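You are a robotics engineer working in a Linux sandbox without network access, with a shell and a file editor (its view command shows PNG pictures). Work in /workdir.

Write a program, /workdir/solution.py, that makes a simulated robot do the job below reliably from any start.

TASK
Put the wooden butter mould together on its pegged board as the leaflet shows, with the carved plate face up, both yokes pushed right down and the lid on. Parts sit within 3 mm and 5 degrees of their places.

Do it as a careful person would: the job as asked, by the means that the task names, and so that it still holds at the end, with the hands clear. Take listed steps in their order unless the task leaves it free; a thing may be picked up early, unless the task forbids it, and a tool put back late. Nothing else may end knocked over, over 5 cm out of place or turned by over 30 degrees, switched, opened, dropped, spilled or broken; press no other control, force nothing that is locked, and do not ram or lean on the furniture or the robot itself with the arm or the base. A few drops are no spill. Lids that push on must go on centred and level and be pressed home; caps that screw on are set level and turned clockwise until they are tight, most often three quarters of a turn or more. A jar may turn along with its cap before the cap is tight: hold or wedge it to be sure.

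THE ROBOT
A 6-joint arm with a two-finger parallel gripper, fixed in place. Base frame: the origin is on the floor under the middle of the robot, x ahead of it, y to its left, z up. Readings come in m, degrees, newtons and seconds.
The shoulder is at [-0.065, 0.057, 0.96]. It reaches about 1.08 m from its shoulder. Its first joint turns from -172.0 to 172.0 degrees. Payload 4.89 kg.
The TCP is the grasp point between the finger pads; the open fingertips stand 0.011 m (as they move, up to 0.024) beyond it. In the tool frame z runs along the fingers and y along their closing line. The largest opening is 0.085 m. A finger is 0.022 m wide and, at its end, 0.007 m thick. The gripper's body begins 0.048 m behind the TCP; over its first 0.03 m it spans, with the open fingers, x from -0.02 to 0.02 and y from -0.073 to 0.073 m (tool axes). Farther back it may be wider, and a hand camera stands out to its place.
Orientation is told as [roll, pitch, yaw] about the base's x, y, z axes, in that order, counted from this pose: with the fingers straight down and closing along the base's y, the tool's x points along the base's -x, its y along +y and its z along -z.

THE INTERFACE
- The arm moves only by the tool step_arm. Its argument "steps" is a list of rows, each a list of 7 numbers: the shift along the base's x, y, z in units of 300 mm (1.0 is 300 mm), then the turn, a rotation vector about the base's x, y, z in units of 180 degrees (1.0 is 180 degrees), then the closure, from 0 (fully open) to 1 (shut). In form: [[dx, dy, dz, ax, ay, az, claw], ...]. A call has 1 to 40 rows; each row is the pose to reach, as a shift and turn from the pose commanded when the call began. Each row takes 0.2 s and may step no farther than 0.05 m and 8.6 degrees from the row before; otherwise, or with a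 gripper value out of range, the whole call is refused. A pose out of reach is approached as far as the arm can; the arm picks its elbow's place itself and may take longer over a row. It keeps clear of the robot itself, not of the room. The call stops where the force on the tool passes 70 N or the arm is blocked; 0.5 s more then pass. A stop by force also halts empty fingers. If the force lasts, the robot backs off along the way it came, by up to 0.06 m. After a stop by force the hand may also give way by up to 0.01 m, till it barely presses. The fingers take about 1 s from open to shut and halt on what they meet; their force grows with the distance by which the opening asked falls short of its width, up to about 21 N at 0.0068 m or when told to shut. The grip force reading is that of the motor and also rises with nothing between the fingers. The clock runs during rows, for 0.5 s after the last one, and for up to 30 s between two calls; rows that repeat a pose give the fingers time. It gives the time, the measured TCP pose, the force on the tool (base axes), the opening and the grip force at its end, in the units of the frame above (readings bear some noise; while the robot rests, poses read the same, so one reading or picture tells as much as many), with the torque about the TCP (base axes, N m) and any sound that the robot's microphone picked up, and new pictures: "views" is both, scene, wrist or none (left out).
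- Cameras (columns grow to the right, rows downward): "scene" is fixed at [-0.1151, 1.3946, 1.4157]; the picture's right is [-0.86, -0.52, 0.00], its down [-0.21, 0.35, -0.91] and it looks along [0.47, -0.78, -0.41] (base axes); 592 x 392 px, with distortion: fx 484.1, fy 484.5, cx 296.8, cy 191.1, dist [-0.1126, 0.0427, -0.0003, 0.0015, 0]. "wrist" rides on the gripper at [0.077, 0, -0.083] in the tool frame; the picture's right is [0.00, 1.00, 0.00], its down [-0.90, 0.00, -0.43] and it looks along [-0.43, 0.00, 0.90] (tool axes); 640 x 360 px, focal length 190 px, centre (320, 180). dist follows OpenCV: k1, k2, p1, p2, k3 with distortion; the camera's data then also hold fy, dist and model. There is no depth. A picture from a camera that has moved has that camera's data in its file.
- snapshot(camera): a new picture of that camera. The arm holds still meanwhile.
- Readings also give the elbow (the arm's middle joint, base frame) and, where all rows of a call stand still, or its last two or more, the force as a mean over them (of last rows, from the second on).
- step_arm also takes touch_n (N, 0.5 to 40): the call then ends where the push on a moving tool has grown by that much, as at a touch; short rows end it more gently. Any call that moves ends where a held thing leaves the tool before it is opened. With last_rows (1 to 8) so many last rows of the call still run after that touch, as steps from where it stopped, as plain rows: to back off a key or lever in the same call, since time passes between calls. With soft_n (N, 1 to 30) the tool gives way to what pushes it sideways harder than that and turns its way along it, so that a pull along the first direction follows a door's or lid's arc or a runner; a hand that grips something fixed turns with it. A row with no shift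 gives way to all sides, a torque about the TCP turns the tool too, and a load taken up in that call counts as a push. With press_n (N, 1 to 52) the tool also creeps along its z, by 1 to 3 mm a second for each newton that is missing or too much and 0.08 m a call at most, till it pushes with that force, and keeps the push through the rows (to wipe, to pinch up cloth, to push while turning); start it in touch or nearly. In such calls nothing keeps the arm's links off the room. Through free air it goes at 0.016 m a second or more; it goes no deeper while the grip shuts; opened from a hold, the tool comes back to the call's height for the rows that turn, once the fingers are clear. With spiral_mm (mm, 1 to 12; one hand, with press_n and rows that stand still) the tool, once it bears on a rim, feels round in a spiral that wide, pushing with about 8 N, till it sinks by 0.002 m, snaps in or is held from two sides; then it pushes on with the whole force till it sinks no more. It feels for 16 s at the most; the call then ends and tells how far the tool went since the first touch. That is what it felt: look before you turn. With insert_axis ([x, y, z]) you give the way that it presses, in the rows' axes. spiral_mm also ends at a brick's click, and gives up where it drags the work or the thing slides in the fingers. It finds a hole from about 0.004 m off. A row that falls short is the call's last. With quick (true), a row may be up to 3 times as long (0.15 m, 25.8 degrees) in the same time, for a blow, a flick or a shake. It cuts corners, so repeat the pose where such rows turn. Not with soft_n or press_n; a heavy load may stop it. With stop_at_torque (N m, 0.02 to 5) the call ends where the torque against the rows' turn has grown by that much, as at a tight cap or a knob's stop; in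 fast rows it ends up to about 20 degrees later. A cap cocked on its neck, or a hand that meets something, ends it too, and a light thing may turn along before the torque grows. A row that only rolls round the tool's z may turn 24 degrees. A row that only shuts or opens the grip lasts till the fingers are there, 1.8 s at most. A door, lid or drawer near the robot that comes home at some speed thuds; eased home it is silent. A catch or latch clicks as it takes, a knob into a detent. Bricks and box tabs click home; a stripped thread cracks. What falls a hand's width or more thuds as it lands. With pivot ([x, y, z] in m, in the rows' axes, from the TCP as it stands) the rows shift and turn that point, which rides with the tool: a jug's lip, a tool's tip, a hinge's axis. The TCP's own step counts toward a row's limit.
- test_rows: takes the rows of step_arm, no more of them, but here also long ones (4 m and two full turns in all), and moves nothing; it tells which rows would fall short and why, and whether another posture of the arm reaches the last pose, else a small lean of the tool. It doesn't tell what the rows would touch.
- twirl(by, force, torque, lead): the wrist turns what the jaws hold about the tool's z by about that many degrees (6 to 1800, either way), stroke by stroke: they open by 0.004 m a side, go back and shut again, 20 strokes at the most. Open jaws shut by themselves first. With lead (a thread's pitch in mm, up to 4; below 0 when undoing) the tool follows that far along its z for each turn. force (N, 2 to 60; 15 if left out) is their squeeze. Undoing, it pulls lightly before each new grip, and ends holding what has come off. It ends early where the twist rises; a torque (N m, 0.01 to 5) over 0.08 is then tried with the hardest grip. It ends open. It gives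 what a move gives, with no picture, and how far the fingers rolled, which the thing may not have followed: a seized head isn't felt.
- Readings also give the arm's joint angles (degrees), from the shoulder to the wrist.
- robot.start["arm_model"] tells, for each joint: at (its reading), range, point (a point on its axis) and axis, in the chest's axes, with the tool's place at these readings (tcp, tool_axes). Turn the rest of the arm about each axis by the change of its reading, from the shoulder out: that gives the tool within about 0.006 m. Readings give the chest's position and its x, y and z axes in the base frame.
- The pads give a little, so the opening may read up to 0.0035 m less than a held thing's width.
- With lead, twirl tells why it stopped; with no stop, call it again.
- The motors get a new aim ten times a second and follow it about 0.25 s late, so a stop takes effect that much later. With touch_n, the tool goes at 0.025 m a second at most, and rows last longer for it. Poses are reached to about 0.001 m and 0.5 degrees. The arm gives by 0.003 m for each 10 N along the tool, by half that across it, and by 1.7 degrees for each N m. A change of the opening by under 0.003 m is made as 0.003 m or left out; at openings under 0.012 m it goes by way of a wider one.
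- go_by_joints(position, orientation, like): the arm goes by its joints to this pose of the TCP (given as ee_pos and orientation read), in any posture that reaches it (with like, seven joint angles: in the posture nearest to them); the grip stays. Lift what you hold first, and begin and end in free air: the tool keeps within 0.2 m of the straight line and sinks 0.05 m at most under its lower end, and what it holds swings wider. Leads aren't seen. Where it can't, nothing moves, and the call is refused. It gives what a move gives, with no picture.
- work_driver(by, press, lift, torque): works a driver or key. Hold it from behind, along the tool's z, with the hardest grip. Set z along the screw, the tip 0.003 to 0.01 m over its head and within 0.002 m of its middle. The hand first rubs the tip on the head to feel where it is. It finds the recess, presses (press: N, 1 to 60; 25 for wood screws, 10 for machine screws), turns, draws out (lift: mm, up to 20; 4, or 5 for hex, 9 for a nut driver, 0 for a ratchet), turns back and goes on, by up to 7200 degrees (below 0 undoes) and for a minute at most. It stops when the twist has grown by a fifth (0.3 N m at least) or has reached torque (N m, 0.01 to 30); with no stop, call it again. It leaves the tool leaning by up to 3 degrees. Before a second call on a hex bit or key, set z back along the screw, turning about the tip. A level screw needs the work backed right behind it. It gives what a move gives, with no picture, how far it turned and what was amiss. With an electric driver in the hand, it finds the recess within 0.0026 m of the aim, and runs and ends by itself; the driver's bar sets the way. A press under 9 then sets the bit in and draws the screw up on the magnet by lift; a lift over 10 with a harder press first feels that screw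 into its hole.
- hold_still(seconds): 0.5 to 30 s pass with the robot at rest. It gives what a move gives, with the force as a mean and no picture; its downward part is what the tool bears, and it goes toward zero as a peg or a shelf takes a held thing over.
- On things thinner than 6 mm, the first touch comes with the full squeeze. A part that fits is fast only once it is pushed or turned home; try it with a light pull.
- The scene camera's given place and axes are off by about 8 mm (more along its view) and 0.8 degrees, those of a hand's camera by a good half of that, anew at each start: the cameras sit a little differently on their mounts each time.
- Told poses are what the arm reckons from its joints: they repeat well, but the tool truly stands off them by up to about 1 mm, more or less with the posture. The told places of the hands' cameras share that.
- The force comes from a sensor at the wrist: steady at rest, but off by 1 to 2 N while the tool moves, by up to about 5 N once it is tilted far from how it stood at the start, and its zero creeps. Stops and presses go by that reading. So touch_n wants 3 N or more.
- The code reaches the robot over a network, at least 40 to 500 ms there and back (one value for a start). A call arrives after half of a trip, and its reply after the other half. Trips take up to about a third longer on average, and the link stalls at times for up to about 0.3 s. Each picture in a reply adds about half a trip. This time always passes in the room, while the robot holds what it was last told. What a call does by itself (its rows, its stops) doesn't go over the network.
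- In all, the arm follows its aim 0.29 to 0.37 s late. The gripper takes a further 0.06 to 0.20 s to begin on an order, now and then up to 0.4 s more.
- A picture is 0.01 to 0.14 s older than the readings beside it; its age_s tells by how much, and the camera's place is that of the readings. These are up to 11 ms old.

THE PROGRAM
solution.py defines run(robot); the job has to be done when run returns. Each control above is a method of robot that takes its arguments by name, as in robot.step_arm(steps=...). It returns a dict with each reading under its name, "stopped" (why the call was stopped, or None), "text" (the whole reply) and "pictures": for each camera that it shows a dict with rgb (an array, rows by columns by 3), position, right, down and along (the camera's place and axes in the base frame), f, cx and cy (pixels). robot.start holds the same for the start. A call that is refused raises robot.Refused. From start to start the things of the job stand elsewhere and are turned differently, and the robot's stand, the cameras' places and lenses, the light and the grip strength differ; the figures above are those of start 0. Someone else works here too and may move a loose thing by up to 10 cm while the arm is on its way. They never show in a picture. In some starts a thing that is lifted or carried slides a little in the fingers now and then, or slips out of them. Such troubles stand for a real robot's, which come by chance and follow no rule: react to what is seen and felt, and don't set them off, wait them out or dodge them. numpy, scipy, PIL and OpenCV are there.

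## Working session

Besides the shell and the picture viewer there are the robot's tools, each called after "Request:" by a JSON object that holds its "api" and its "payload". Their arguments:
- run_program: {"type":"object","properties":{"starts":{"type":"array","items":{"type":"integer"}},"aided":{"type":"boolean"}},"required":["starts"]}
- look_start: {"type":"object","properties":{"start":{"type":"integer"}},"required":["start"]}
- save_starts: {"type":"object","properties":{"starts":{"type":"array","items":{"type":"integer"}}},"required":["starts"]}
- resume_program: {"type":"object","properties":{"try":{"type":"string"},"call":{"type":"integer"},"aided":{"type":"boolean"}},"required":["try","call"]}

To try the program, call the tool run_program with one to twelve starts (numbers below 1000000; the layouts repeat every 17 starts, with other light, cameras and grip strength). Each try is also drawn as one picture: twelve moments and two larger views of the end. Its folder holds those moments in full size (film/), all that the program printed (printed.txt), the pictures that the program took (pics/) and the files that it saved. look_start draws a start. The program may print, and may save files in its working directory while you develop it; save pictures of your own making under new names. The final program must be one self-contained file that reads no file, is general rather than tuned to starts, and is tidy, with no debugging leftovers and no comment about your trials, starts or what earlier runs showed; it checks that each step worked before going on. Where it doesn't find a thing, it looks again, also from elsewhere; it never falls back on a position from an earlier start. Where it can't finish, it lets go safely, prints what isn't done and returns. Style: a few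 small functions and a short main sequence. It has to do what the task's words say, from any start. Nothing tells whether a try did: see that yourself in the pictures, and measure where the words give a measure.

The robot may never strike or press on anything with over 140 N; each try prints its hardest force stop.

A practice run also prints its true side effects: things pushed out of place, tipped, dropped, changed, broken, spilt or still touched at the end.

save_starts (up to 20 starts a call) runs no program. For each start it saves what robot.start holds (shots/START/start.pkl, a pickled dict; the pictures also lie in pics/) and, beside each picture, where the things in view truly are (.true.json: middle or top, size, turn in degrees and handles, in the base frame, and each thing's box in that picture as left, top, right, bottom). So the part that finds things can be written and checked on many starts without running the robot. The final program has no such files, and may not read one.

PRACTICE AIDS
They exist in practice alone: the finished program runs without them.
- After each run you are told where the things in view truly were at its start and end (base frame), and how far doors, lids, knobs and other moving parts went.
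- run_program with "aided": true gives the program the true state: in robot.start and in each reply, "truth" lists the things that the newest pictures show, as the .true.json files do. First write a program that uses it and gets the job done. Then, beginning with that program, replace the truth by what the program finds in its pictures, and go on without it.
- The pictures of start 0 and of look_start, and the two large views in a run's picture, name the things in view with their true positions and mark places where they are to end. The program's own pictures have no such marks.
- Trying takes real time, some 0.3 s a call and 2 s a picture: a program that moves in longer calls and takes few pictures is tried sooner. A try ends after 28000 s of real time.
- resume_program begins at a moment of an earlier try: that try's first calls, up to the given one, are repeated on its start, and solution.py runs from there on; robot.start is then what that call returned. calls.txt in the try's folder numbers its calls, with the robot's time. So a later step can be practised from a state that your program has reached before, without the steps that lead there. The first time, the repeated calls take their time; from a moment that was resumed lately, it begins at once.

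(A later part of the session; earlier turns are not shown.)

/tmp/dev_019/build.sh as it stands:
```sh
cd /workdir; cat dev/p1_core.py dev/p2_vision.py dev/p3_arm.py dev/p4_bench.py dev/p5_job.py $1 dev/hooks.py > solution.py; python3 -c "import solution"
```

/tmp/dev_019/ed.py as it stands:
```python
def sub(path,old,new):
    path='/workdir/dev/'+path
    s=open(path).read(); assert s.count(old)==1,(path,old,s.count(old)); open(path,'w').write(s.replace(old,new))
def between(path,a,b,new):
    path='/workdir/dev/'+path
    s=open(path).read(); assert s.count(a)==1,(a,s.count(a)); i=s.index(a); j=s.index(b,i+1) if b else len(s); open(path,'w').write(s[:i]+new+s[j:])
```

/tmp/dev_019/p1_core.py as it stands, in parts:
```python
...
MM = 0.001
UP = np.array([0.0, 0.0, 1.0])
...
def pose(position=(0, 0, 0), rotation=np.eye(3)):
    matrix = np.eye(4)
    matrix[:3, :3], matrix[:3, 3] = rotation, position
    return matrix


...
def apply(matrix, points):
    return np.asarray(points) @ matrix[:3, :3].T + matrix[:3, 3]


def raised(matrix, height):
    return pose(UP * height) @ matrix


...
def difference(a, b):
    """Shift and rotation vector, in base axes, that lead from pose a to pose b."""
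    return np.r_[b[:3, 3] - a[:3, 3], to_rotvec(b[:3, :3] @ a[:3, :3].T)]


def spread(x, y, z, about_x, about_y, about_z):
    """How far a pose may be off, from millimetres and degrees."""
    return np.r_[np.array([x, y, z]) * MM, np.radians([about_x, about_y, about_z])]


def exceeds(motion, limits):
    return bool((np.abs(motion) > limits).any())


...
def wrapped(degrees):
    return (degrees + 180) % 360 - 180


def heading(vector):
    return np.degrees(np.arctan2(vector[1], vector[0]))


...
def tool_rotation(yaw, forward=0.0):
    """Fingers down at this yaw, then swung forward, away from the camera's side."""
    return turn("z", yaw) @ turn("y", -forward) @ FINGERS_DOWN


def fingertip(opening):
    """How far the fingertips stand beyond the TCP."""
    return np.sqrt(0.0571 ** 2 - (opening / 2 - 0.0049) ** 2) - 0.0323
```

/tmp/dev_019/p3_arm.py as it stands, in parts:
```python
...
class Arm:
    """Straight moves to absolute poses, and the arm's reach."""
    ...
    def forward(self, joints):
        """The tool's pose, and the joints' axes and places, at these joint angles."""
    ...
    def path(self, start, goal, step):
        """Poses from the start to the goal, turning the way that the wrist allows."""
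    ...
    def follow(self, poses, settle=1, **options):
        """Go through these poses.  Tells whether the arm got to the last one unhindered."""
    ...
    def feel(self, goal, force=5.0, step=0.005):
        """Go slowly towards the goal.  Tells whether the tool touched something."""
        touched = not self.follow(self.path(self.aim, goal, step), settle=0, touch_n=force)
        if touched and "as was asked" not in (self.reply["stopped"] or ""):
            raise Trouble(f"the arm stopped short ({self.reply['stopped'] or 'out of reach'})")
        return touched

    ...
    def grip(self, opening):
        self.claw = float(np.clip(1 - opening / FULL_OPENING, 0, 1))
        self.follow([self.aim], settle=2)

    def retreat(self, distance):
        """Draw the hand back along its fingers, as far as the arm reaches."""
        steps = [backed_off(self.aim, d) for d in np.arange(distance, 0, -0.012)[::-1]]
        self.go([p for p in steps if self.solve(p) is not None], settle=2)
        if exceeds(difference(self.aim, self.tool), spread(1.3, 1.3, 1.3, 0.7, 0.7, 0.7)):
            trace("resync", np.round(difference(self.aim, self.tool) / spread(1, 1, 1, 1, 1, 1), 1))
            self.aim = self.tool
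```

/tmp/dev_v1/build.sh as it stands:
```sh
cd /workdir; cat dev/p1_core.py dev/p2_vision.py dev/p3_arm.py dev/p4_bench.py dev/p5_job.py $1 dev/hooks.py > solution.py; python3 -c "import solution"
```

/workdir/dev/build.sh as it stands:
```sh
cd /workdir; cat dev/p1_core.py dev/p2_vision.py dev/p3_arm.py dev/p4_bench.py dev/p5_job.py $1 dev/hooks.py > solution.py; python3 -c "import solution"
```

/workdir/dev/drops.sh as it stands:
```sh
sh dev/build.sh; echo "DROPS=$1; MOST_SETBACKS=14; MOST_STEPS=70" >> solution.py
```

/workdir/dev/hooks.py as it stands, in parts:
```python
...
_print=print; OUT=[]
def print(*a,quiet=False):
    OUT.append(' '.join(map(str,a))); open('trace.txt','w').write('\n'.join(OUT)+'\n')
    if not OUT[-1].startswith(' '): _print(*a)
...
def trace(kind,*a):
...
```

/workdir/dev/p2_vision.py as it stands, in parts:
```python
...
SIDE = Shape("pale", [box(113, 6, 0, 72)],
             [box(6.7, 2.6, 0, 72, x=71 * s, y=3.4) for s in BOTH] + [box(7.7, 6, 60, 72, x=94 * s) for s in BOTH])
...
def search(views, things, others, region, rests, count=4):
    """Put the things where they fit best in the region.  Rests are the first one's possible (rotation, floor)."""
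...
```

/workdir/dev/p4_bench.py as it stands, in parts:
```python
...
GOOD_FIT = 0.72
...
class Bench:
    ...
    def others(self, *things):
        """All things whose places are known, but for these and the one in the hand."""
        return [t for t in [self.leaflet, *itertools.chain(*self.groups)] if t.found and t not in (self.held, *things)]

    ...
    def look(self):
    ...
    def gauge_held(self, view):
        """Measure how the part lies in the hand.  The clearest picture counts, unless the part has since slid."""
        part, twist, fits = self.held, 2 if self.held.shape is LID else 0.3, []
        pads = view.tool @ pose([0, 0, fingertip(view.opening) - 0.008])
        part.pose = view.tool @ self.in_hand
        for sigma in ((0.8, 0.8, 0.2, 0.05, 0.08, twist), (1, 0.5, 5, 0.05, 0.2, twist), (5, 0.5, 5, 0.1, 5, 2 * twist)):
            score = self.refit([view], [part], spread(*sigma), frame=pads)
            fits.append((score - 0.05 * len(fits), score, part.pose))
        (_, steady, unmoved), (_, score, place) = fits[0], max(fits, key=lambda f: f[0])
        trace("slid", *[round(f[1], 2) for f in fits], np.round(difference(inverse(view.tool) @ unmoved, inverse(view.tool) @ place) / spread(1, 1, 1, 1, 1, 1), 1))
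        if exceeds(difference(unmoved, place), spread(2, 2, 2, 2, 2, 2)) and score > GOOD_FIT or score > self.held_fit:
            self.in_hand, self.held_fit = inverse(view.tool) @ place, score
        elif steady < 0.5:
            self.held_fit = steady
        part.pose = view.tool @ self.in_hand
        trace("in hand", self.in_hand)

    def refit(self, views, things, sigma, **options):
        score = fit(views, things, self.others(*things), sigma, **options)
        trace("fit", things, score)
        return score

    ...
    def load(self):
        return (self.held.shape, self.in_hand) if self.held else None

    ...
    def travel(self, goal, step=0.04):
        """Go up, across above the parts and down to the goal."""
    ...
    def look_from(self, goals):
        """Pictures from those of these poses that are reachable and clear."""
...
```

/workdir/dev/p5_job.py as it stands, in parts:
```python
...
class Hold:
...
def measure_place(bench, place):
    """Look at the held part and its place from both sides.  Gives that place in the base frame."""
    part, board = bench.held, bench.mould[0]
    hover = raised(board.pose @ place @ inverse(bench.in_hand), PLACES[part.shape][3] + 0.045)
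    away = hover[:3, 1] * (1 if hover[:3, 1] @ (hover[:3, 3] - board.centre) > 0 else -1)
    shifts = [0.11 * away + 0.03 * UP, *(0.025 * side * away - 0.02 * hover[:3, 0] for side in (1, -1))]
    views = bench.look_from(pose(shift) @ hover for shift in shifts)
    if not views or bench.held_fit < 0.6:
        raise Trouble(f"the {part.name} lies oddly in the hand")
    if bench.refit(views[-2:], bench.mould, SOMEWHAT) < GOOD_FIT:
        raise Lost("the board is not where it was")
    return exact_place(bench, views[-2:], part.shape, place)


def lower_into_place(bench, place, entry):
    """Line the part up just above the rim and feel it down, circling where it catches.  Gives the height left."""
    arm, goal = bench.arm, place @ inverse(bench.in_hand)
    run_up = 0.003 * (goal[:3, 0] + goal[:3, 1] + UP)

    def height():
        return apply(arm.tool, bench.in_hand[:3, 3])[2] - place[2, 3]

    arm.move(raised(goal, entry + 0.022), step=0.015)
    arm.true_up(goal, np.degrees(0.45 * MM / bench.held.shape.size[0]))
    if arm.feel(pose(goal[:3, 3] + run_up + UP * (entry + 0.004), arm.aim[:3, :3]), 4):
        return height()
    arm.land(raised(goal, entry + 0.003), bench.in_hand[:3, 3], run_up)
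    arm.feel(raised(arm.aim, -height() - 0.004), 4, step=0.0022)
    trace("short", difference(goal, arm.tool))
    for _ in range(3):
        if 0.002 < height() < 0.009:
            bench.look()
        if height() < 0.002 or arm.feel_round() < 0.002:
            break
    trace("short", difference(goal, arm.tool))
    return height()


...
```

```bash
cd /workdir && for r in 015_start28 019_start42; do grep -e slid -e 'in hand' -e short -e 'fit long' runs/$r/trace.txt | awk '/\[2[4-9]\]|\[3[0-4]\]/{p=1} /\[3[6-9]\]|\[4/{p=0} p' | grep -v 'fit long' | cut -c1-70 | head -32 | paste - - ; echo; done; python3 dev/show.py 015_start28 28,29,30 2 3 240,0,400,360
```

```text
     slid 0.98 0.0 [-0.2 -0.  -0.3  0.  -0.1  0. ]	     in hand [0.6, -0.64, 71.58] [0.0, -0.1, -0.03]
     slid 0.92 0.01 [-0.2  0.   0.1 -0.  -0.3 -0. ]	     in hand [0.6, -0.64, 71.58] [0.0, -0.1, -0.03]
     slid 0.72 -0.03 [-0.8 -0.  -0.2 -0.  -0.8  0. ]	     in hand [0.6, -0.64, 71.58] [0.0, -0.1, -0.03]
     short [-0.0, 0.7, -0.0] [-0.6, -0.2, 1.3] [0.02, -0.01, 0.01]	     short [-0.0, 0.7, -0.0] [-0.6, -0.2, 1.3] [0.02, -0.01, 0.01]
     slid 0.96 0.0 [-0.1 -0.  -0.4 -0.  -0.1  0. ]	     in hand [1.1, -0.71, 72.25] [-0.0, 0.0, 0.0]
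     slid 0.95 0.0 [-0.3 -0.  -0.7 -0.  -0.2  0. ]	     in hand [1.1, -0.71, 72.25] [-0.0, 0.0, 0.0]

     slid 0.91 -0.01 [ 0.1  0.  -0.4  0.   0.1 -0.1]	     in hand [-0.03, 0.71, 71.69] [0.0, -0.0, 0.03]
     slid 0.88 0.02 [-0.2  0.1  1.5  0.  -0.4  0. ]	     in hand [-0.03, 0.71, 71.69] [0.0, -0.0, 0.03]
     slid 0.79 0.08 [-0.2  0.   2.1  0.  -0.5  0.1]	     in hand [-0.03, 0.71, 71.69] [0.0, -0.0, 0.03]
     short [0.5, -0.2, -0.6] [-0.8, -0.3, 0.5] [0.07, -0.16, 0.02]	     short [0.5, -0.2, -0.6] [-0.8, -0.3, 0.5] [0.07, -0.16, 0.02]
     slid 0.74 0.17 [ 0.7 -0.2  5.7 -0.   0.1  0. ]	     in hand [0.31, 0.58, 77.49] [0.0, -0.33, 0.1]
     short [-0.6, 0.2, 5.3] [-1.2, 0.2, 1.3] [0.05, -0.24, -0.04]	     short [2.5, -2.2, -0.9] [0.6, 0.5, 1.4] [-0.04, -0.04, 0.0]
     slid 0.95 0.01 [-0.5 -0.   0.4  0.   0.2  0. ]	     in hand [0.01, 0.36, 66.59] [0.0, 0.2, 0.03]
     slid 0.82 0.0 [-0.3 -0.   0.8  0.   0.1 -0. ]	     in hand [0.01, 0.36, 66.59] [0.0, 0.2, 0.03]
     slid 0.81 0.0 [-0.3 -0.   0.8  0.   0.2  0. ]	     in hand [0.01, 0.36, 66.59] [0.0, 0.2, 0.03]
     short [0.1, 0.3, 0.3] [-0.5, -0.2, 1.1] [0.07, -0.08, 0.0]	     short [0.1, 0.3, 0.3] [-0.5, -0.2, 1.1] [0.07, -0.08, 0.0]
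     slid 0.92 0.04 [-0.9 -0.   0.7  0.   0.1 -0. ]	     in hand [-0.36, 0.25, 66.27] [-0.0, -0.2, 0.02]
     slid 0.79 0.01 [-0.3 -0.   0.9  0.   0.2 -0. ]	     in hand [-0.36, 0.25, 66.27] [-0.0, -0.2, 0.02]
     slid 0.81 0.0 [-0.5 -0.   0.9  0.   0.1 -0. ]	     in hand [-0.36, 0.25, 66.27] [-0.0, -0.2, 0.02]
     short [-0.3, 0.2, 0.2] [-0.8, 0.0, 0.9] [0.02, -0.13, 0.02]	     short [-0.3, 0.2, 0.2] [-0.8, 0.0, 0.9] [0.02, -0.13, 0.02]
     slid 0.78 0.16 [-0.2 -0.2  4.4  0.   0.9  0. ]	     in hand [0.81, 0.47, 55.58] [0.0, -1.05, -0.09]
     slid 0.91 -0.0 [-0.3  0.   0.5 -0.  -0.2 -0. ]	     in hand [0.81, 0.47, 55.58] [0.0, -1.05, -0.09]
```

View /workdir/m0.png

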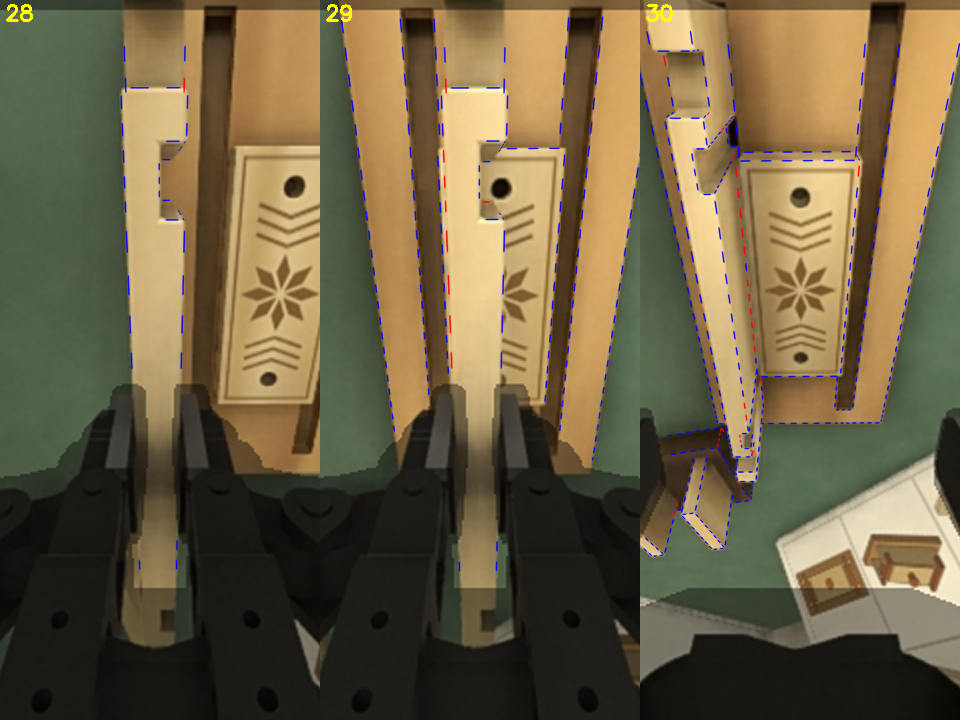

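```bash
cd /workdir && python3 - <<'E'
import sys; sys.path.insert(0,'dev')
from ed import *
sub('p4_bench.py','''        if exceeds(difference(unmoved, place), spread(2, 2, 2, 2, 2, 2)) and score > GOOD_FIT or score > self.held_fit:
''','''        slide = difference(unmoved, place)
        if score > self.held_fit or (score > GOOD_FIT and slide[2] < MM and exceeds(slide, spread(2, 2, 2, 2, 2, 2))):
''')
sub('p5_job.py','-height() - 0.004','-height() - 0.006')
sub('p5_job.py','''    views = bench.look_from(pose(shift) @ hover for shift in shifts)
''','''    bench.held_fit = 0.0
    views = bench.look_from(pose(shift) @ hover for shift in shifts)
''')
E
sh dev/drops.sh "{'plate':0.7,'long side':0.3,'end':0.5,'yoke':0.5,'lid':0.7}"
```

```text
(no output)
```

Request:
{"api": "run_program", "payload": {"starts": [0,2,4,6], "aided": true}}

```text
start 0: the program ran to its end; ended at 2524 s after 1171 calls; force stops 0; side effects: mould yoke1 is still touched; picture: runs/020_start0/film.png
truly, at the start (base frame, m): mould board middle [0.48, 0.317, 0.755], turned 48.0 degrees; carved plate middle [0.816, -0.12, 0.748], turned -146.0 degrees; long mould side middle [0.697, 0.573, 0.786], turned -104.0 degrees; short mould end middle [0.748, 0.17, 0.781], turned -116.0 degrees; locking yoke middle [0.435, 0.602, 0.759], turned -166.0 degrees; long mould side middle [0.753, 0.559, 0.786], turned 76.0 degrees; short mould end middle [0.723, 0.118, 0.781], turned -116.0 degrees; locking yoke middle [0.521, 0.543, 0.759], turned -132.0 degrees; mould lid middle [0.556, -0.007, 0.765], turned 3.0 degrees
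truly, at the end (base frame, m): mould board middle [0.487, 0.308, 0.755], turned 46.0 degrees; carved plate middle [0.487, 0.308, 0.77], turned -134.0 degrees; long mould side middle [0.463, 0.332, 0.788], turned -134.0 degrees; short mould end middle [0.536, 0.359, 0.793], turned -135.0 degrees; locking yoke middle [0.421, 0.241, 0.819], turned 45.0 degrees; long mould side middle [0.511, 0.284, 0.788], turned 46.0 degrees; short mould end middle [0.437, 0.257, 0.793], turned -135.0 degrees; locking yoke middle [0.669, 0.507, 1.137], turned 90.0 degrees; mould lid middle [0.556, -0.007, 0.765], turned 3.0 degrees; long draining holder middle [0.725, 0.566, 0.751], turned -104.0 degrees
Setback: the arm stopped short (practice drop of plate at [0.4763, 0.3489, 0.84]).
Setback: the arm stopped short (out of reach).
Setback: the long side does not sit right.
Setback: the arm stopped short (practice drop of long side at [0.589, 0.2103, 0.9238]).
Setback: the long side does not lie as it did.
Setback: the long side does not sit right.
Setback: the long side does not sit right.
Setback: the arm stopped short (practice drop of end at [0.6148, 0.4374, 0.9642]).
Setback: the arm stopped short (practice drop of yoke at [0.6303, 0.4539, 0.9477]).
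Setback: there is no room to put the yoke down.
Setback: there is no room to put the yoke down.
Setback: there is no room to put the yoke down.
Setback: there is no room to put the yoke down.
Setback: there is no room to put the yoke down.
Setback: there is no room to put the yoke down.
done False missing 2
calls 1171 pictures 322 robot time 2524.0 cpu 191

start 2: the program ran to its end; ended at 999 s after 383 calls; force stops 0; side effects: none; picture: runs/020_start2/film.png
truly, at the start (base frame, m): mould board middle [0.526, 0.165, 0.755], turned 4.0 degrees; carved plate middle [0.933, -0.067, 0.748], turned 120.0 degrees; long mould side middle [0.731, 0.4, 0.786], turned -103.0 degrees; short mould end middle [0.775, -0.008, 0.781], turned -86.0 degrees; locking yoke middle [0.608, 0.578, 0.759], turned -124.0 degrees; long mould side middle [0.787, 0.387, 0.786], turned 77.0 degrees; short mould end middle [0.779, -0.066, 0.781], turned -86.0 degrees; locking yoke middle [0.571, 0.358, 0.759], turned -113.0 degrees; mould lid middle [0.619, -0.05, 0.765], turned -83.0 degrees
truly, at the end (base frame, m): mould board middle [0.526, 0.166, 0.755], turned 4.0 degrees; carved plate middle [0.526, 0.166, 0.77], turned -176.0 degrees; long mould side middle [0.5, 0.269, 0.746], turned -175.0 degrees; short mould end middle [0.775, -0.008, 0.781], turned -86.0 degrees; locking yoke middle [0.608, 0.578, 0.759], turned -124.0 degrees; long mould side middle [0.787, 0.387, 0.786], turned 77.0 degrees; short mould end middle [0.779, -0.066, 0.781], turned -86.0 degrees; locking yoke middle [0.573, 0.359, 0.759], turned -113.0 degrees; mould lid middle [0.619, -0.05, 0.765], turned -83.0 degrees; short draining holder middle [0.777, -0.037,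 0.751], turned -86.0 degrees; long draining holder middle [0.759, 0.393, 0.751], turned -103.0 degrees
Setback: the arm stopped short (practice drop of plate at [0.5437, 0.1128, 0.8758]).
Setback: the fingers met something on the way to the plate.
Setback: the arm stopped short (practice drop of long side at [0.5188, 0.3101, 0.9247]).
Setback: the hand cannot get at the long side.
Setback: the hand cannot get at the long side.
Setback: the hand cannot get at the long side.
Setback: the hand cannot get at the long side.
Setback: the hand cannot get at the long side.
Setback: the hand cannot get at the long side.
Setback: the hand cannot get at the long side.
Setback: the hand cannot get at the long side.
Setback: the hand cannot get at the long side.
Setback: the hand cannot get at the long side.
Setback: the hand cannot get at the long side.
Setback: the hand cannot get at the long side.
done False missing 7
calls 383 pictures 152 robot time 998.5 cpu 321

start 4: the program ran to its end; ended at 1025 s after 371 calls; force stops 0; side effects: none; picture: runs/020_start4/film.png
truly, at the start (base frame, m): mould board middle [0.749, 0.019, 0.755], turned 172.0 degrees; carved plate middle [0.743, -0.362, 0.748], turned 16.0 degrees; long mould side middle [0.806, 0.335, 0.786], turned -83.0 degrees; short mould end middle [0.824, -0.168, 0.781], turned -83.0 degrees; locking yoke middle [0.601, 0.48, 0.759], turned -77.0 degrees; long mould side middle [0.863, 0.342, 0.786], turned 97.0 degrees; short mould end middle [0.831, -0.226, 0.781], turned -83.0 degrees; locking yoke middle [0.509, 0.168, 0.759], turned 47.0 degrees; mould lid middle [0.587, -0.182, 0.765], turned -86.0 degrees
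truly, at the end (base frame, m): mould board middle [0.75, 0.019, 0.755], turned 172.0 degrees; carved plate middle [0.75, 0.019, 0.77], turned -8.0 degrees; long mould side middle [0.783, 0.128, 0.746], turned 171.0 degrees; short mould end middle [0.824, -0.168, 0.781], turned -83.0 degrees; locking yoke middle [0.601, 0.48, 0.759], turned -77.0 degrees; long mould side middle [0.863, 0.342, 0.786], turned 97.0 degrees; short mould end middle [0.831, -0.226, 0.781], turned -83.0 degrees; locking yoke middle [0.509, 0.168, 0.759], turned 47.0 degrees; mould lid middle [0.587, -0.182, 0.765], turned -86.0 degrees; short draining holder middle [0.828, -0.197, 0.751], turned -83.0 degrees; butter mould leaflet middle [1.072, 0.102, 0.873], turned -78.0 degrees; long draining holder middle [0.834, 0.338, 0.751], turned -83.0 degrees
Setback: the arm stopped short (practice drop of plate at [0.7661, -0.0081, 0.8392]).
Setback: the arm stopped short (practice drop of long side at [0.7711, 0.0253, 0.9245]).
Setback: the hand cannot get at the long side.
Setback: the hand cannot get at the long side.
Setback: the hand cannot get at the long side.
Setback: the hand cannot get at the long side.
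Setback: the hand cannot get at the long side.
Setback: the hand cannot get at the long side.
Setback: the hand cannot get at the long side.
Setback: the hand cannot get at the long side.
Setback: the hand cannot get at the long side.
Setback: the hand cannot get at the long side.
Setback: the hand cannot get at the long side.
Setback: the hand cannot get at the long side.
Setback: the hand cannot get at the long side.
done False missing 7
calls 371 pictures 147 robot time 1024.5 cpu 285

start 6: the program ran to its end; ended at 2263 s after 1273 calls; force stops 0; side effects: none; picture: runs/020_start6/film.png
truly, at the start (base frame, m): mould board middle [0.508, 0.518, 0.755], turned 144.0 degrees; carved plate middle [0.763, 0.216, 0.748], turned -96.0 degrees; long mould side middle [0.279, 0.75, 0.786], turned -43.0 degrees; short mould end middle [0.694, 0.435, 0.781], turned -51.0 degrees; locking yoke middle [0.148, 0.662, 0.759], turned -31.0 degrees; long mould side middle [0.319, 0.792, 0.786], turned 137.0 degrees; short mould end middle [0.73, 0.39, 0.781], turned -51.0 degrees; locking yoke middle [0.285, 0.452, 0.759], turned 57.0 degrees; mould lid middle [0.535, 0.249, 0.765], turned 141.0 degrees
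truly, at the end (base frame, m): mould board middle [0.508, 0.519, 0.755], turned 144.0 degrees; carved plate middle [0.508, 0.519, 0.77], turned 144.0 degrees; long mould side middle [0.528, 0.546, 0.788], turned 144.0 degrees; short mould end middle [0.451, 0.56, 0.793], turned -36.0 degrees; locking yoke middle [0.638, -0.004, 0.794], turned 179.0 degrees; long mould side middle [0.489, 0.491, 0.788], turned -36.0 degrees; short mould end middle [0.567, 0.477, 0.793], turned -35.0 degrees; locking yoke middle [0.285, 0.452, 0.759], turned 57.0 degrees; mould lid middle [0.535, 0.249, 0.765], turned 141.0 degrees; short draining holder middle [0.712, 0.413, 0.751], turned -51.0 degrees
Setback: the arm stopped short (practice drop of plate at [0.5099, 0.4869, 0.879]).
Setback: the arm stopped short (stopped in row 3: the held thing left the tool; the commanded pose is now the measured one).
Setback: the arm stopped short (practice drop of yoke at [0.1353, 0.6558, 0.8]).
Setback: the arm stopped short (stopped in row 6: the held thing left the tool; the commanded pose is now the measured one).
Setback: the arm stopped short (stopped in row 3: the held thing left the tool; the commanded pose is now the measured one).
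done False missing 3
calls 1273 pictures 294 robot time 2263.0 cpu 151
```

```bash
cd /workdir; for s in 0 2 4 6; do echo "== $s"; grep -e HUNTED -e rearrange -e Setback -e carving -e ' off ' runs/020_start$s/trace.txt | sed 's/^ *//; s/Setback: //; s/the arm stopped short//' | cut -c1-95 | awk '!seen[$0]++' | awk '/^carving/{if(c++>4)next} /^off/{if($8>0.85 && $4<1.5)next} /^rearrange/{if(r++>14)next} /^HUNTED/{if(h++>9)next} {print}'; done
```

```text
== 0
carving 0.52 0.89
carving 0.47 0.79
 (practice drop of plate at [0.4763, 0.3489, 0.84]).
carving 0.65 0.97
HUNTED [27] plate 0.86 at [412.0, 394.0, 747.0] up [0.0, -0.0, 1.0] off 1.4
carving 0.54 0.84
carving 0.53 0.9
 (out of reach).
HUNTED [45] plate 0.83 at [343.0, 368.0, 747.0] up [-0.0, 0.0, 1.0] off 1.0
HUNTED [49] plate 0.83 at [342.0, 368.0, 747.0] up [0.0, 0.0, 1.0] off 0.8
off 1.61 1.02 4.53 1.68 -2.08 -0.09 0.93
the long side does not sit right.
HUNTED [73] long side 0.92 at [463.0, 336.0, 792.0] up [-0.05, 0.01, 1.0] off 1.7
 (practice drop of long side at [0.589, 0.2103, 0.9238]).
HUNTED [94] long side 0.88 at [612.0, 168.0, 745.0] up [0.0, 1.0, 0.0] off 1.4
rearrange long side [0. 1. 0.] [0. 0. 1.] [1. 0. 0.]
rearrange long side [1. 0. 0.] [0. 1. 0.] [1. 0. 0.]
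the long side does not lie as it did.
HUNTED [180] long side 0.83 at [879.0, -168.0, 745.0] up [0.0, 1.0, 0.0] off 1.5
HUNTED [182] long side 0.83 at [879.0, -168.0, 745.0] up [0.0, 1.0, 0.0] off 1.5
rearrange long side [0. 1. 0.] [0. 0. 1.] [-1. -0. -0.]
rearrange long side [-1. -0. -0.] [0. 1. 0.] [0. 0. 1.]
off 1.01 0.68 4.99 1.63 -1.98 -0.10 0.92
HUNTED [207] long side 0.92 at [512.0, 288.0, 792.0] up [0.05, -0.0, 1.0] off 1.5
off 0.94 0.81 5.18 1.68 -1.91 -0.15 0.92
HUNTED [227] long side 0.93 at [512.0, 287.0, 792.0] up [0.05, -0.0, 1.0] off 0.9
 (practice drop of end at [0.6148, 0.4374, 0.9642]).
HUNTED [256] end 0.94 at [635.0, 402.0, 770.0] up [-0.01, -0.0, 1.0] off 1.5
 (practice drop of yoke at [0.6303, 0.4539, 0.9477]).
rearrange yoke [0. 1. 0.] [0. 0. 1.] [1. 0. 0.]
rearrange yoke [1. 0. 0.] [0. 1. 0.] [0. 0. 1.]
there is no room to put the yoke down.
== 2
carving 0.51 0.91
carving 0.53 0.81
 (practice drop of plate at [0.5437, 0.1128, 0.8758]).
carving 0.65 -0.96
HUNTED [27] plate 0.87 at [530.0, 48.0, 747.0] up [-0.0, -0.0, 1.0] off 0.8
carving 0.56 0.91
the fingers met something on the way to the plate.
HUNTED [38] plate 0.82 at [530.0, 48.0, 748.0] up [0.0, -0.01, 1.0] off 0.7
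HUNTED [42] plate 0.80 at [530.0, 48.0, 748.0] up [-0.0, -0.0, 1.0] off 0.7
carving 0.5 0.81
 (practice drop of long side at [0.5188, 0.3101, 0.9247]).
HUNTED [61] long side 0.89 at [501.0, 269.0, 745.0] up [0.0, -1.0, 0.0] off 1.5
the hand cannot get at the long side.
== 4
carving 0.53 0.91
carving 0.51 0.81
 (practice drop of plate at [0.7661, -0.0081, 0.8392]).
carving 0.62 0.99
HUNTED [27] plate 0.87 at [764.0, -20.0, 770.0] up [0.0, -0.02, 1.0] off 0.4
carving 0.52 0.81
 (practice drop of long side at [0.7711, 0.0253, 0.9245]).
HUNTED [48] long side 0.96 at [783.0, 127.0, 746.0] up [-0.0, 1.0, -0.0] off 0.6
the hand cannot get at the long side.
== 6
carving 0.53 0.9
carving 0.47 0.79
 (practice drop of plate at [0.5099, 0.4869, 0.879]).
carving 0.68 -1.0
HUNTED [38] plate 0.93 at [545.0, 537.0, 770.0] up [0.0, 0.02, 1.0] off 1.1
carving 0.55 0.9
carving 0.54 0.79
 (stopped in row 3: the held thing left the tool; the commanded pose is now the measured one).
HUNTED [85] yoke 0.84 at [143.0, 668.0, 747.0] up [-0.0, 1.0, -0.04] off 1.1
HUNTED [89] yoke 0.82 at [143.0, 668.0, 747.0] up [0.0, -1.0, -0.0] off 1.2
rearrange yoke [0. 1. 0.] [0. 0. 1.] [1. 0. 0.]
 (practice drop of yoke at [0.1353, 0.6558, 0.8]).
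HUNTED [103] yoke 0.86 at [142.0, 665.0, 747.0] up [0.0, 1.0, 0.02] off 1.5
rearrange yoke [1. 0. 0.] [0. 1. 0.] [1. 0. 0.]
 (stopped in row 6: the held thing left the tool; the commanded pose is now the measured one).
HUNTED [215] yoke 0.88 at [676.0, 65.0, 747.0] up [0.0, 1.0, 0.01] off 1.2
HUNTED [228] yoke 0.90 at [675.0, 62.0, 747.0] up [0.0, 1.0, 0.05] off 1.5
```

```bash
cd /workdir && for s in 0 6; do echo == $s; python3 - <<E
import re
L=[l.strip() for l in open('runs/020_start$s/trace.txt')]
last=None;hand=None;buf=[]
for l in L:
    m=re.match(r'\[(\d+)\] fit (long side|plate|end|yoke|lid)x1',l)
    if m: last=m
    if l.startswith('in hand'): hand=l
    if last and last[2]=='long side':
        if l.startswith(('creep','yaw')): buf.append(l)
        if l.startswith('short'): print(last[1],hand,'|',buf[-1] if buf else '','|',l); buf=[]
        if l.startswith(('off','slid')) and (l.startswith('off') or '-' in l.split('[')[1] and abs(float(l.split('[')[1].split()[2]))>1): print('    ',l)
    else: buf=[]
E
done; grep -B3 -A3 'out of reach' runs/020_start0/trace.txt | cut -c1-260 | head -20; grep -B6 'fingers met' runs/020_start2/trace.txt | cut -c1-200
```

```text
== 0
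     slid 0.89 0.95 0.94 [ 0.1  0.   3.5  0.  -0.   0.1]
61 in hand [0.53, 0.76, 75.14] [0.01, 0.28, 0.02] | creep 0.05 -0.10 0.00 -0.09 0.37 0.04 | short [-0.2, 0.2, 1.2] [0.5, 0.3, 0.0] [0.06, -0.02, 0.0]
61 in hand [0.53, 0.76, 75.14] [0.01, 0.28, 0.02] |  | short [-0.2, 0.2, 1.2] [0.5, 0.3, 0.0] [0.06, -0.02, 0.0]
     off 1.61 1.02 4.53 1.68 -2.08 -0.09 0.93
     slid 0.91 0.97 0.96 [ 0.   0.1  2.6  0.  -0.   0.1]
80 in hand [0.23, 0.73, 74.54] [0.0, 0.37, 0.04] | creep -0.03 0.18 0.00 -0.37 0.23 0.06 | short [-0.0, -0.1, -3.2] [0.0, 0.7, 0.9] [-0.22, 0.19, -0.02]
80 in hand [0.23, 0.73, 74.54] [0.0, 0.37, 0.04] |  | short [-0.0, -0.1, -3.2] [0.0, 0.7, 0.9] [-0.22, 0.19, -0.02]
     off 0.33 -0.16 -0.22 -0.24 -0.28 -0.01 0.91
     off 0.32 -0.19 -0.18 -0.29 -0.28 -0.00 0.91
     off 0.29 -0.15 -0.12 -0.24 -0.28 -0.00 0.9
     slid 0.8 0.86 0.84 [ 0.1  0.1  3.5  0.  -0.   0.1]
195 in hand [1.03, 0.79, 75.52] [-0.0, -0.15, 0.02] | creep -0.07 -0.22 0.00 0.18 0.11 0.10 | short [-0.6, 0.1, 1.6] [0.0, 0.7, 2.0] [-0.17, 0.13, 0.0]
195 in hand [1.03, 0.79, 75.52] [-0.0, -0.15, 0.02] |  | short [-0.6, 0.1, 1.6] [0.0, 0.7, 2.0] [-0.17, 0.13, 0.0]
     off 1.01 0.68 4.99 1.63 -1.98 -0.10 0.92
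     off 0.33 -0.14 -0.25 -0.21 -0.19 -0.06 0.9
214 in hand [0.54, 0.7, 72.13] [0.0, 0.04, 0.06] | creep 0.03 -0.14 -0.00 0.18 -0.04 -0.04 | short [-0.4, 0.4, 4.8] [-0.4, 0.3, 0.9] [-0.02, -0.1, 0.0]
     slid 0.84 0.92 0.96 [-0.  -0.1  4.  -0.  -0.   0. ]
215 in hand [1.25, 0.63, 76.12] [0.01, 0.07, 0.0] |  | short [-0.4, 0.4, 4.8] [-0.4, 0.3, 0.9] [-0.02, -0.1, 0.0]
     off 0.94 0.81 5.18 1.68 -1.91 -0.15 0.92
     off 0.28 -0.10 -0.11 -0.14 -0.24 -0.00 0.92
     slid 0.89 0.94 0.92 [ 0.1  0.1  3.4  0.  -0.   0.1]
234 in hand [0.21, 0.74, 75.0] [0.0, -0.04, 0.05] | creep 0.07 0.42 0.00 0.03 -0.17 0.02 | short [-0.4, 0.2, 5.7] [-0.7, 0.3, -1.0] [-0.05, -0.12, -0.01]
235 in hand [0.21, 0.74, 75.0] [0.0, -0.04, 0.05] |  | short [2.2, -0.6, -4.7] [0.1, 0.5, 0.9] [0.02, -0.13, 0.0]
     off -0.82 -0.18 -0.08 -0.13 -0.33 0.05 0.93
     off 0.62 0.06 -0.08 -0.16 -0.20 0.04 0.92
== 6
     slid 0.8 0.97 0.97 [ 0.4 -0.   4.6 -0.  -0.  -0.1]
50 in hand [-0.35, 0.47, 76.15] [-0.0, 0.03, -0.01] | creep 0.16 0.19 0.00 0.02 0.02 -0.02 | short [-0.2, 0.3, -0.4] [-0.3, 0.0, 0.4] [0.01, -0.02, 0.04]
50 in hand [-0.35, 0.47, 76.15] [-0.0, 0.03, -0.01] |  | short [-0.2, 0.3, -0.4] [-0.3, 0.0, 0.4] [0.01, -0.02, 0.04]
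     off 0.31 0.11 -0.09 0.10 -0.28 -0.07 0.91
57 in hand [-0.4, 0.24, 80.74] [-0.0, -0.19, 0.14] | creep 0.05 0.09 -0.00 -0.12 -0.17 0.05 | short [-0.3, -0.2, 0.3] [0.0, 0.9, 0.4] [-0.1, -0.11, 0.01]
57 in hand [-0.4, 0.24, 80.74] [-0.0, -0.19, 0.14] |  | short [-0.3, -0.2, 0.3] [0.0, 0.9, 0.4] [-0.1, -0.11, 0.01]
     off -0.05 -0.14 0.02 0.01 -0.13 0.07 0.92
     off 0.46 0.16 -0.13 0.22 -0.27 -0.08 0.91
     carving 0.54 0.84
  [29] fit platex1 1.00 at [412.5, 394.1, 739.5] yaw -139.91 up [0.0, -0.0, 1.0]
     carving 0.53 0.9
  !! call 78 ["out of reach, approached as far as the arm can: row 11 (row 11: the arm would meet the robot's body; short by 0.007 m and 0.0 degrees)"] [0.3234, 0.3579, 0.7653] 0.0565
Setback: the arm stopped short (out of reach).
  [35] fit boardx1 0.90 at [485.7, 310.8, 739.6] yaw 45.67 up [0.0, 0.0, 1.0]
  [35] fit lidx1 0.93 at [556.5, -5.9, 740.1] yaw 2.90 up [0.0, 0.0, 1.0]
  [35] fit long sidex3 0.90 at [697.6, 573.5, 749.2] yaw -104.16 up [0.0, 0.0, 1.0]
     boxes [1.13 1.04 1.03 1.01]
     carving 0.65 -0.96
  [27] fit platex1 0.87 at [530.4, 48.4, 739.4] yaw -167.38 up [-0.0, -0.0, 1.0]
     HUNTED [27] plate 0.87 at [530.0, 48.0, 747.0] up [-0.0, -0.0, 1.0] off 0.8
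  [28] fit platex1 0.98 at [530.9, 48.7, 739.0] yaw -167.40 up [-0.0, -0.0, 1.0]
     carving 0.56 0.91
Setback: the fingers met something on the way to the plate.
```

```bash
cd /workdir && cat > dev/w1.py <<'E'
import sys;sys.path.insert(0,'dev')
from fake import *
import re,ast
for d in sorted(glob.glob('runs/0[12][0459]_*')):
    class R: pass
    R.start=pickle.load(open(f"shots/{int(d.split('start')[1])%17}/start.pkl",'rb')); arm=Arm(R); best=(9,)
    for c in pickle.load(open(d+'/calls.pkl','rb')):
        m=re.search(r'joint angles: (\[.*\])',c[4])
        if not m: continue
        q=np.array(ast.literal_eval(m[1]))[Arm.JOINTS]; T,ax,P=arm.forward(q); W=np.vstack([P[3:],apply(T,[0,0,-.24])])
        r=np.linalg.norm((W-arm.base)[:,:2],axis=1)
        if 'body' in c[4]: S._print('BODY',d,r.round(2),W[:,2].round(2),q)
        if W[:,2].min()<1.05 and r.min()<best[0]: best=(r.min().round(2),W[:,2].min().round(2),q[2])
    S._print(d[5:],*best,end=' | ')
E
sh dev/build.sh; python3 dev/w1.py
cat > /tmp/drag.py <<'E'
part=[t for t in bench.others() if t.shape is SIDE and abs(t.pose[2,1])>0.9][0]
top=part.centre+UP*0.006
arm.grip(0.04)
goal=pose(top+UP*fingertip(0.04),tool_rotation(wrapped(heading(part.pose[:3,0])*2+180)/2))
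bench.travel(raised(goal,0.02))
print(arm.feel(raised(goal,-0.01),4),arm.reply['ee_pos'])
for n,d in ((5,0.03),(10,0.03)):
    ok=arm.follow(arm.path(arm.aim,pose([-0.6*d,0.8*d,0])@arm.aim,0.008),press_n=n)
    print(ok,arm.reply['ee_pos'],arm.reply['ft_force'],arm.reply['stopped']); arm.aim=arm.tool
    print(round(bench.refit([bench.look()],[part],spread(20,20,0.5,0,0,4)),2),np.round(part.centre*1e3))
arm.retreat(0.06)
E
grep -n HUNTED runs/020_start2/trace.txt | head -5; python3 dev/resume.py 020_start2 62 /tmp/drag.py
```

```text
010_start0 0.49 1.05 99.4 | 014_start18 0.19 0.99 147.1 | 014_start19 0.22 1.0 145.7 | 014_start22 0.37 1.01 124.3 | 014_start23 0.39 0.97 121.3 | 015_start24 0.31 1.0 133.7 | 015_start25 0.41 1.01 118.7 | 015_start26 0.29 1.0 136.1 | 015_start27 0.3 1.01 134.8 | 015_start28 0.33 0.97 130.4 | 019_start29 0.27 0.97 138.4 | 019_start30 0.37 1.01 124.6 | 019_start31 0.22 0.94 148.3 | 019_start32 0.26 0.99 138.5 | 019_start33 0.28 0.9 139.9 | 019_start37 0.35 1.01 127.4 | 019_start42 0.41 1.01 118.4 | BODY runs/020_start0 [0.21 0.25 0.36 0.31] [0.85 0.85 0.86 0.92] [  48.5   52.6  146.1  245.   112.8 -159.3]
020_start0 0.19 0.88 151.5 | 020_start2 0.23 1.0 144.8 | 020_start4 0.43 1.0 114.8 | 020_start6 0.22 1.04 145.7 | 30:     HUNTED [27] plate 0.87 at [530.0, 48.0, 747.0] up [-0.0, -0.0, 1.0] off 0.8
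43:     HUNTED [38] plate 0.82 at [530.0, 48.0, 748.0] up [0.0, -0.01, 1.0] off 0.7
48:     HUNTED [42] plate 0.80 at [530.0, 48.0, 748.0] up [-0.0, -0.0, 1.0] off 0.7
89:     HUNTED [61] long side 0.89 at [501.0, 269.0, 745.0] up [0.0, -1.0, 0.0] off 1.5
call 170 held None [['board', 'plate'], ['long side', 'holder'], ['end', 'end', 'holder'], ['lid'], ['yoke'], ['yoke'], ['long side']]
```

Request:
{"api": "resume_program", "payload": {"try": "020_start2", "call": 170}}

```text
start 2: the program ran to its end; ended at 375 s after 9 calls; force stops 0; side effects: none; picture: runs/021_start2/film.png
truly, at the start (base frame, m): mould board middle [0.526, 0.165, 0.755], turned 4.0 degrees; carved plate middle [0.933, -0.067, 0.748], turned 120.0 degrees; long mould side middle [0.731, 0.4, 0.786], turned -103.0 degrees; short mould end middle [0.775, -0.008, 0.781], turned -86.0 degrees; locking yoke middle [0.608, 0.578, 0.759], turned -124.0 degrees; long mould side middle [0.787, 0.387, 0.786], turned 77.0 degrees; short mould end middle [0.779, -0.066, 0.781], turned -86.0 degrees; locking yoke middle [0.571, 0.358, 0.759], turned -113.0 degrees; mould lid middle [0.619, -0.05, 0.765], turned -83.0 degrees
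truly, at the end (base frame, m): mould board middle [0.526, 0.166, 0.755], turned 4.0 degrees; carved plate middle [0.526, 0.166, 0.77], turned -176.0 degrees; long mould side middle [0.465, 0.317, 0.746], turned -175.0 degrees; short mould end middle [0.775, -0.008, 0.781], turned -86.0 degrees; locking yoke middle [0.608, 0.578, 0.759], turned -124.0 degrees; long mould side middle [0.787, 0.387, 0.786], turned 77.0 degrees; short mould end middle [0.779, -0.066, 0.781], turned -86.0 degrees; locking yoke middle [0.576, 0.37, 0.759], turned -109.0 degrees; long draining holder middle [0.759, 0.393, 0.751], turned -103.0 degrees
True [0.5021, 0.2693, 0.7737]
True [0.4839, 0.2932, 0.7738] [1.5, -1.7, 5.0] None
0.95 [484. 293. 745.]
True [0.4669, 0.3159, 0.7737] [2.6, -2.9, 10.1] None
0.96 [467. 315. 745.]
calls 9 pictures 2 robot time 375.0 cpu 0
```

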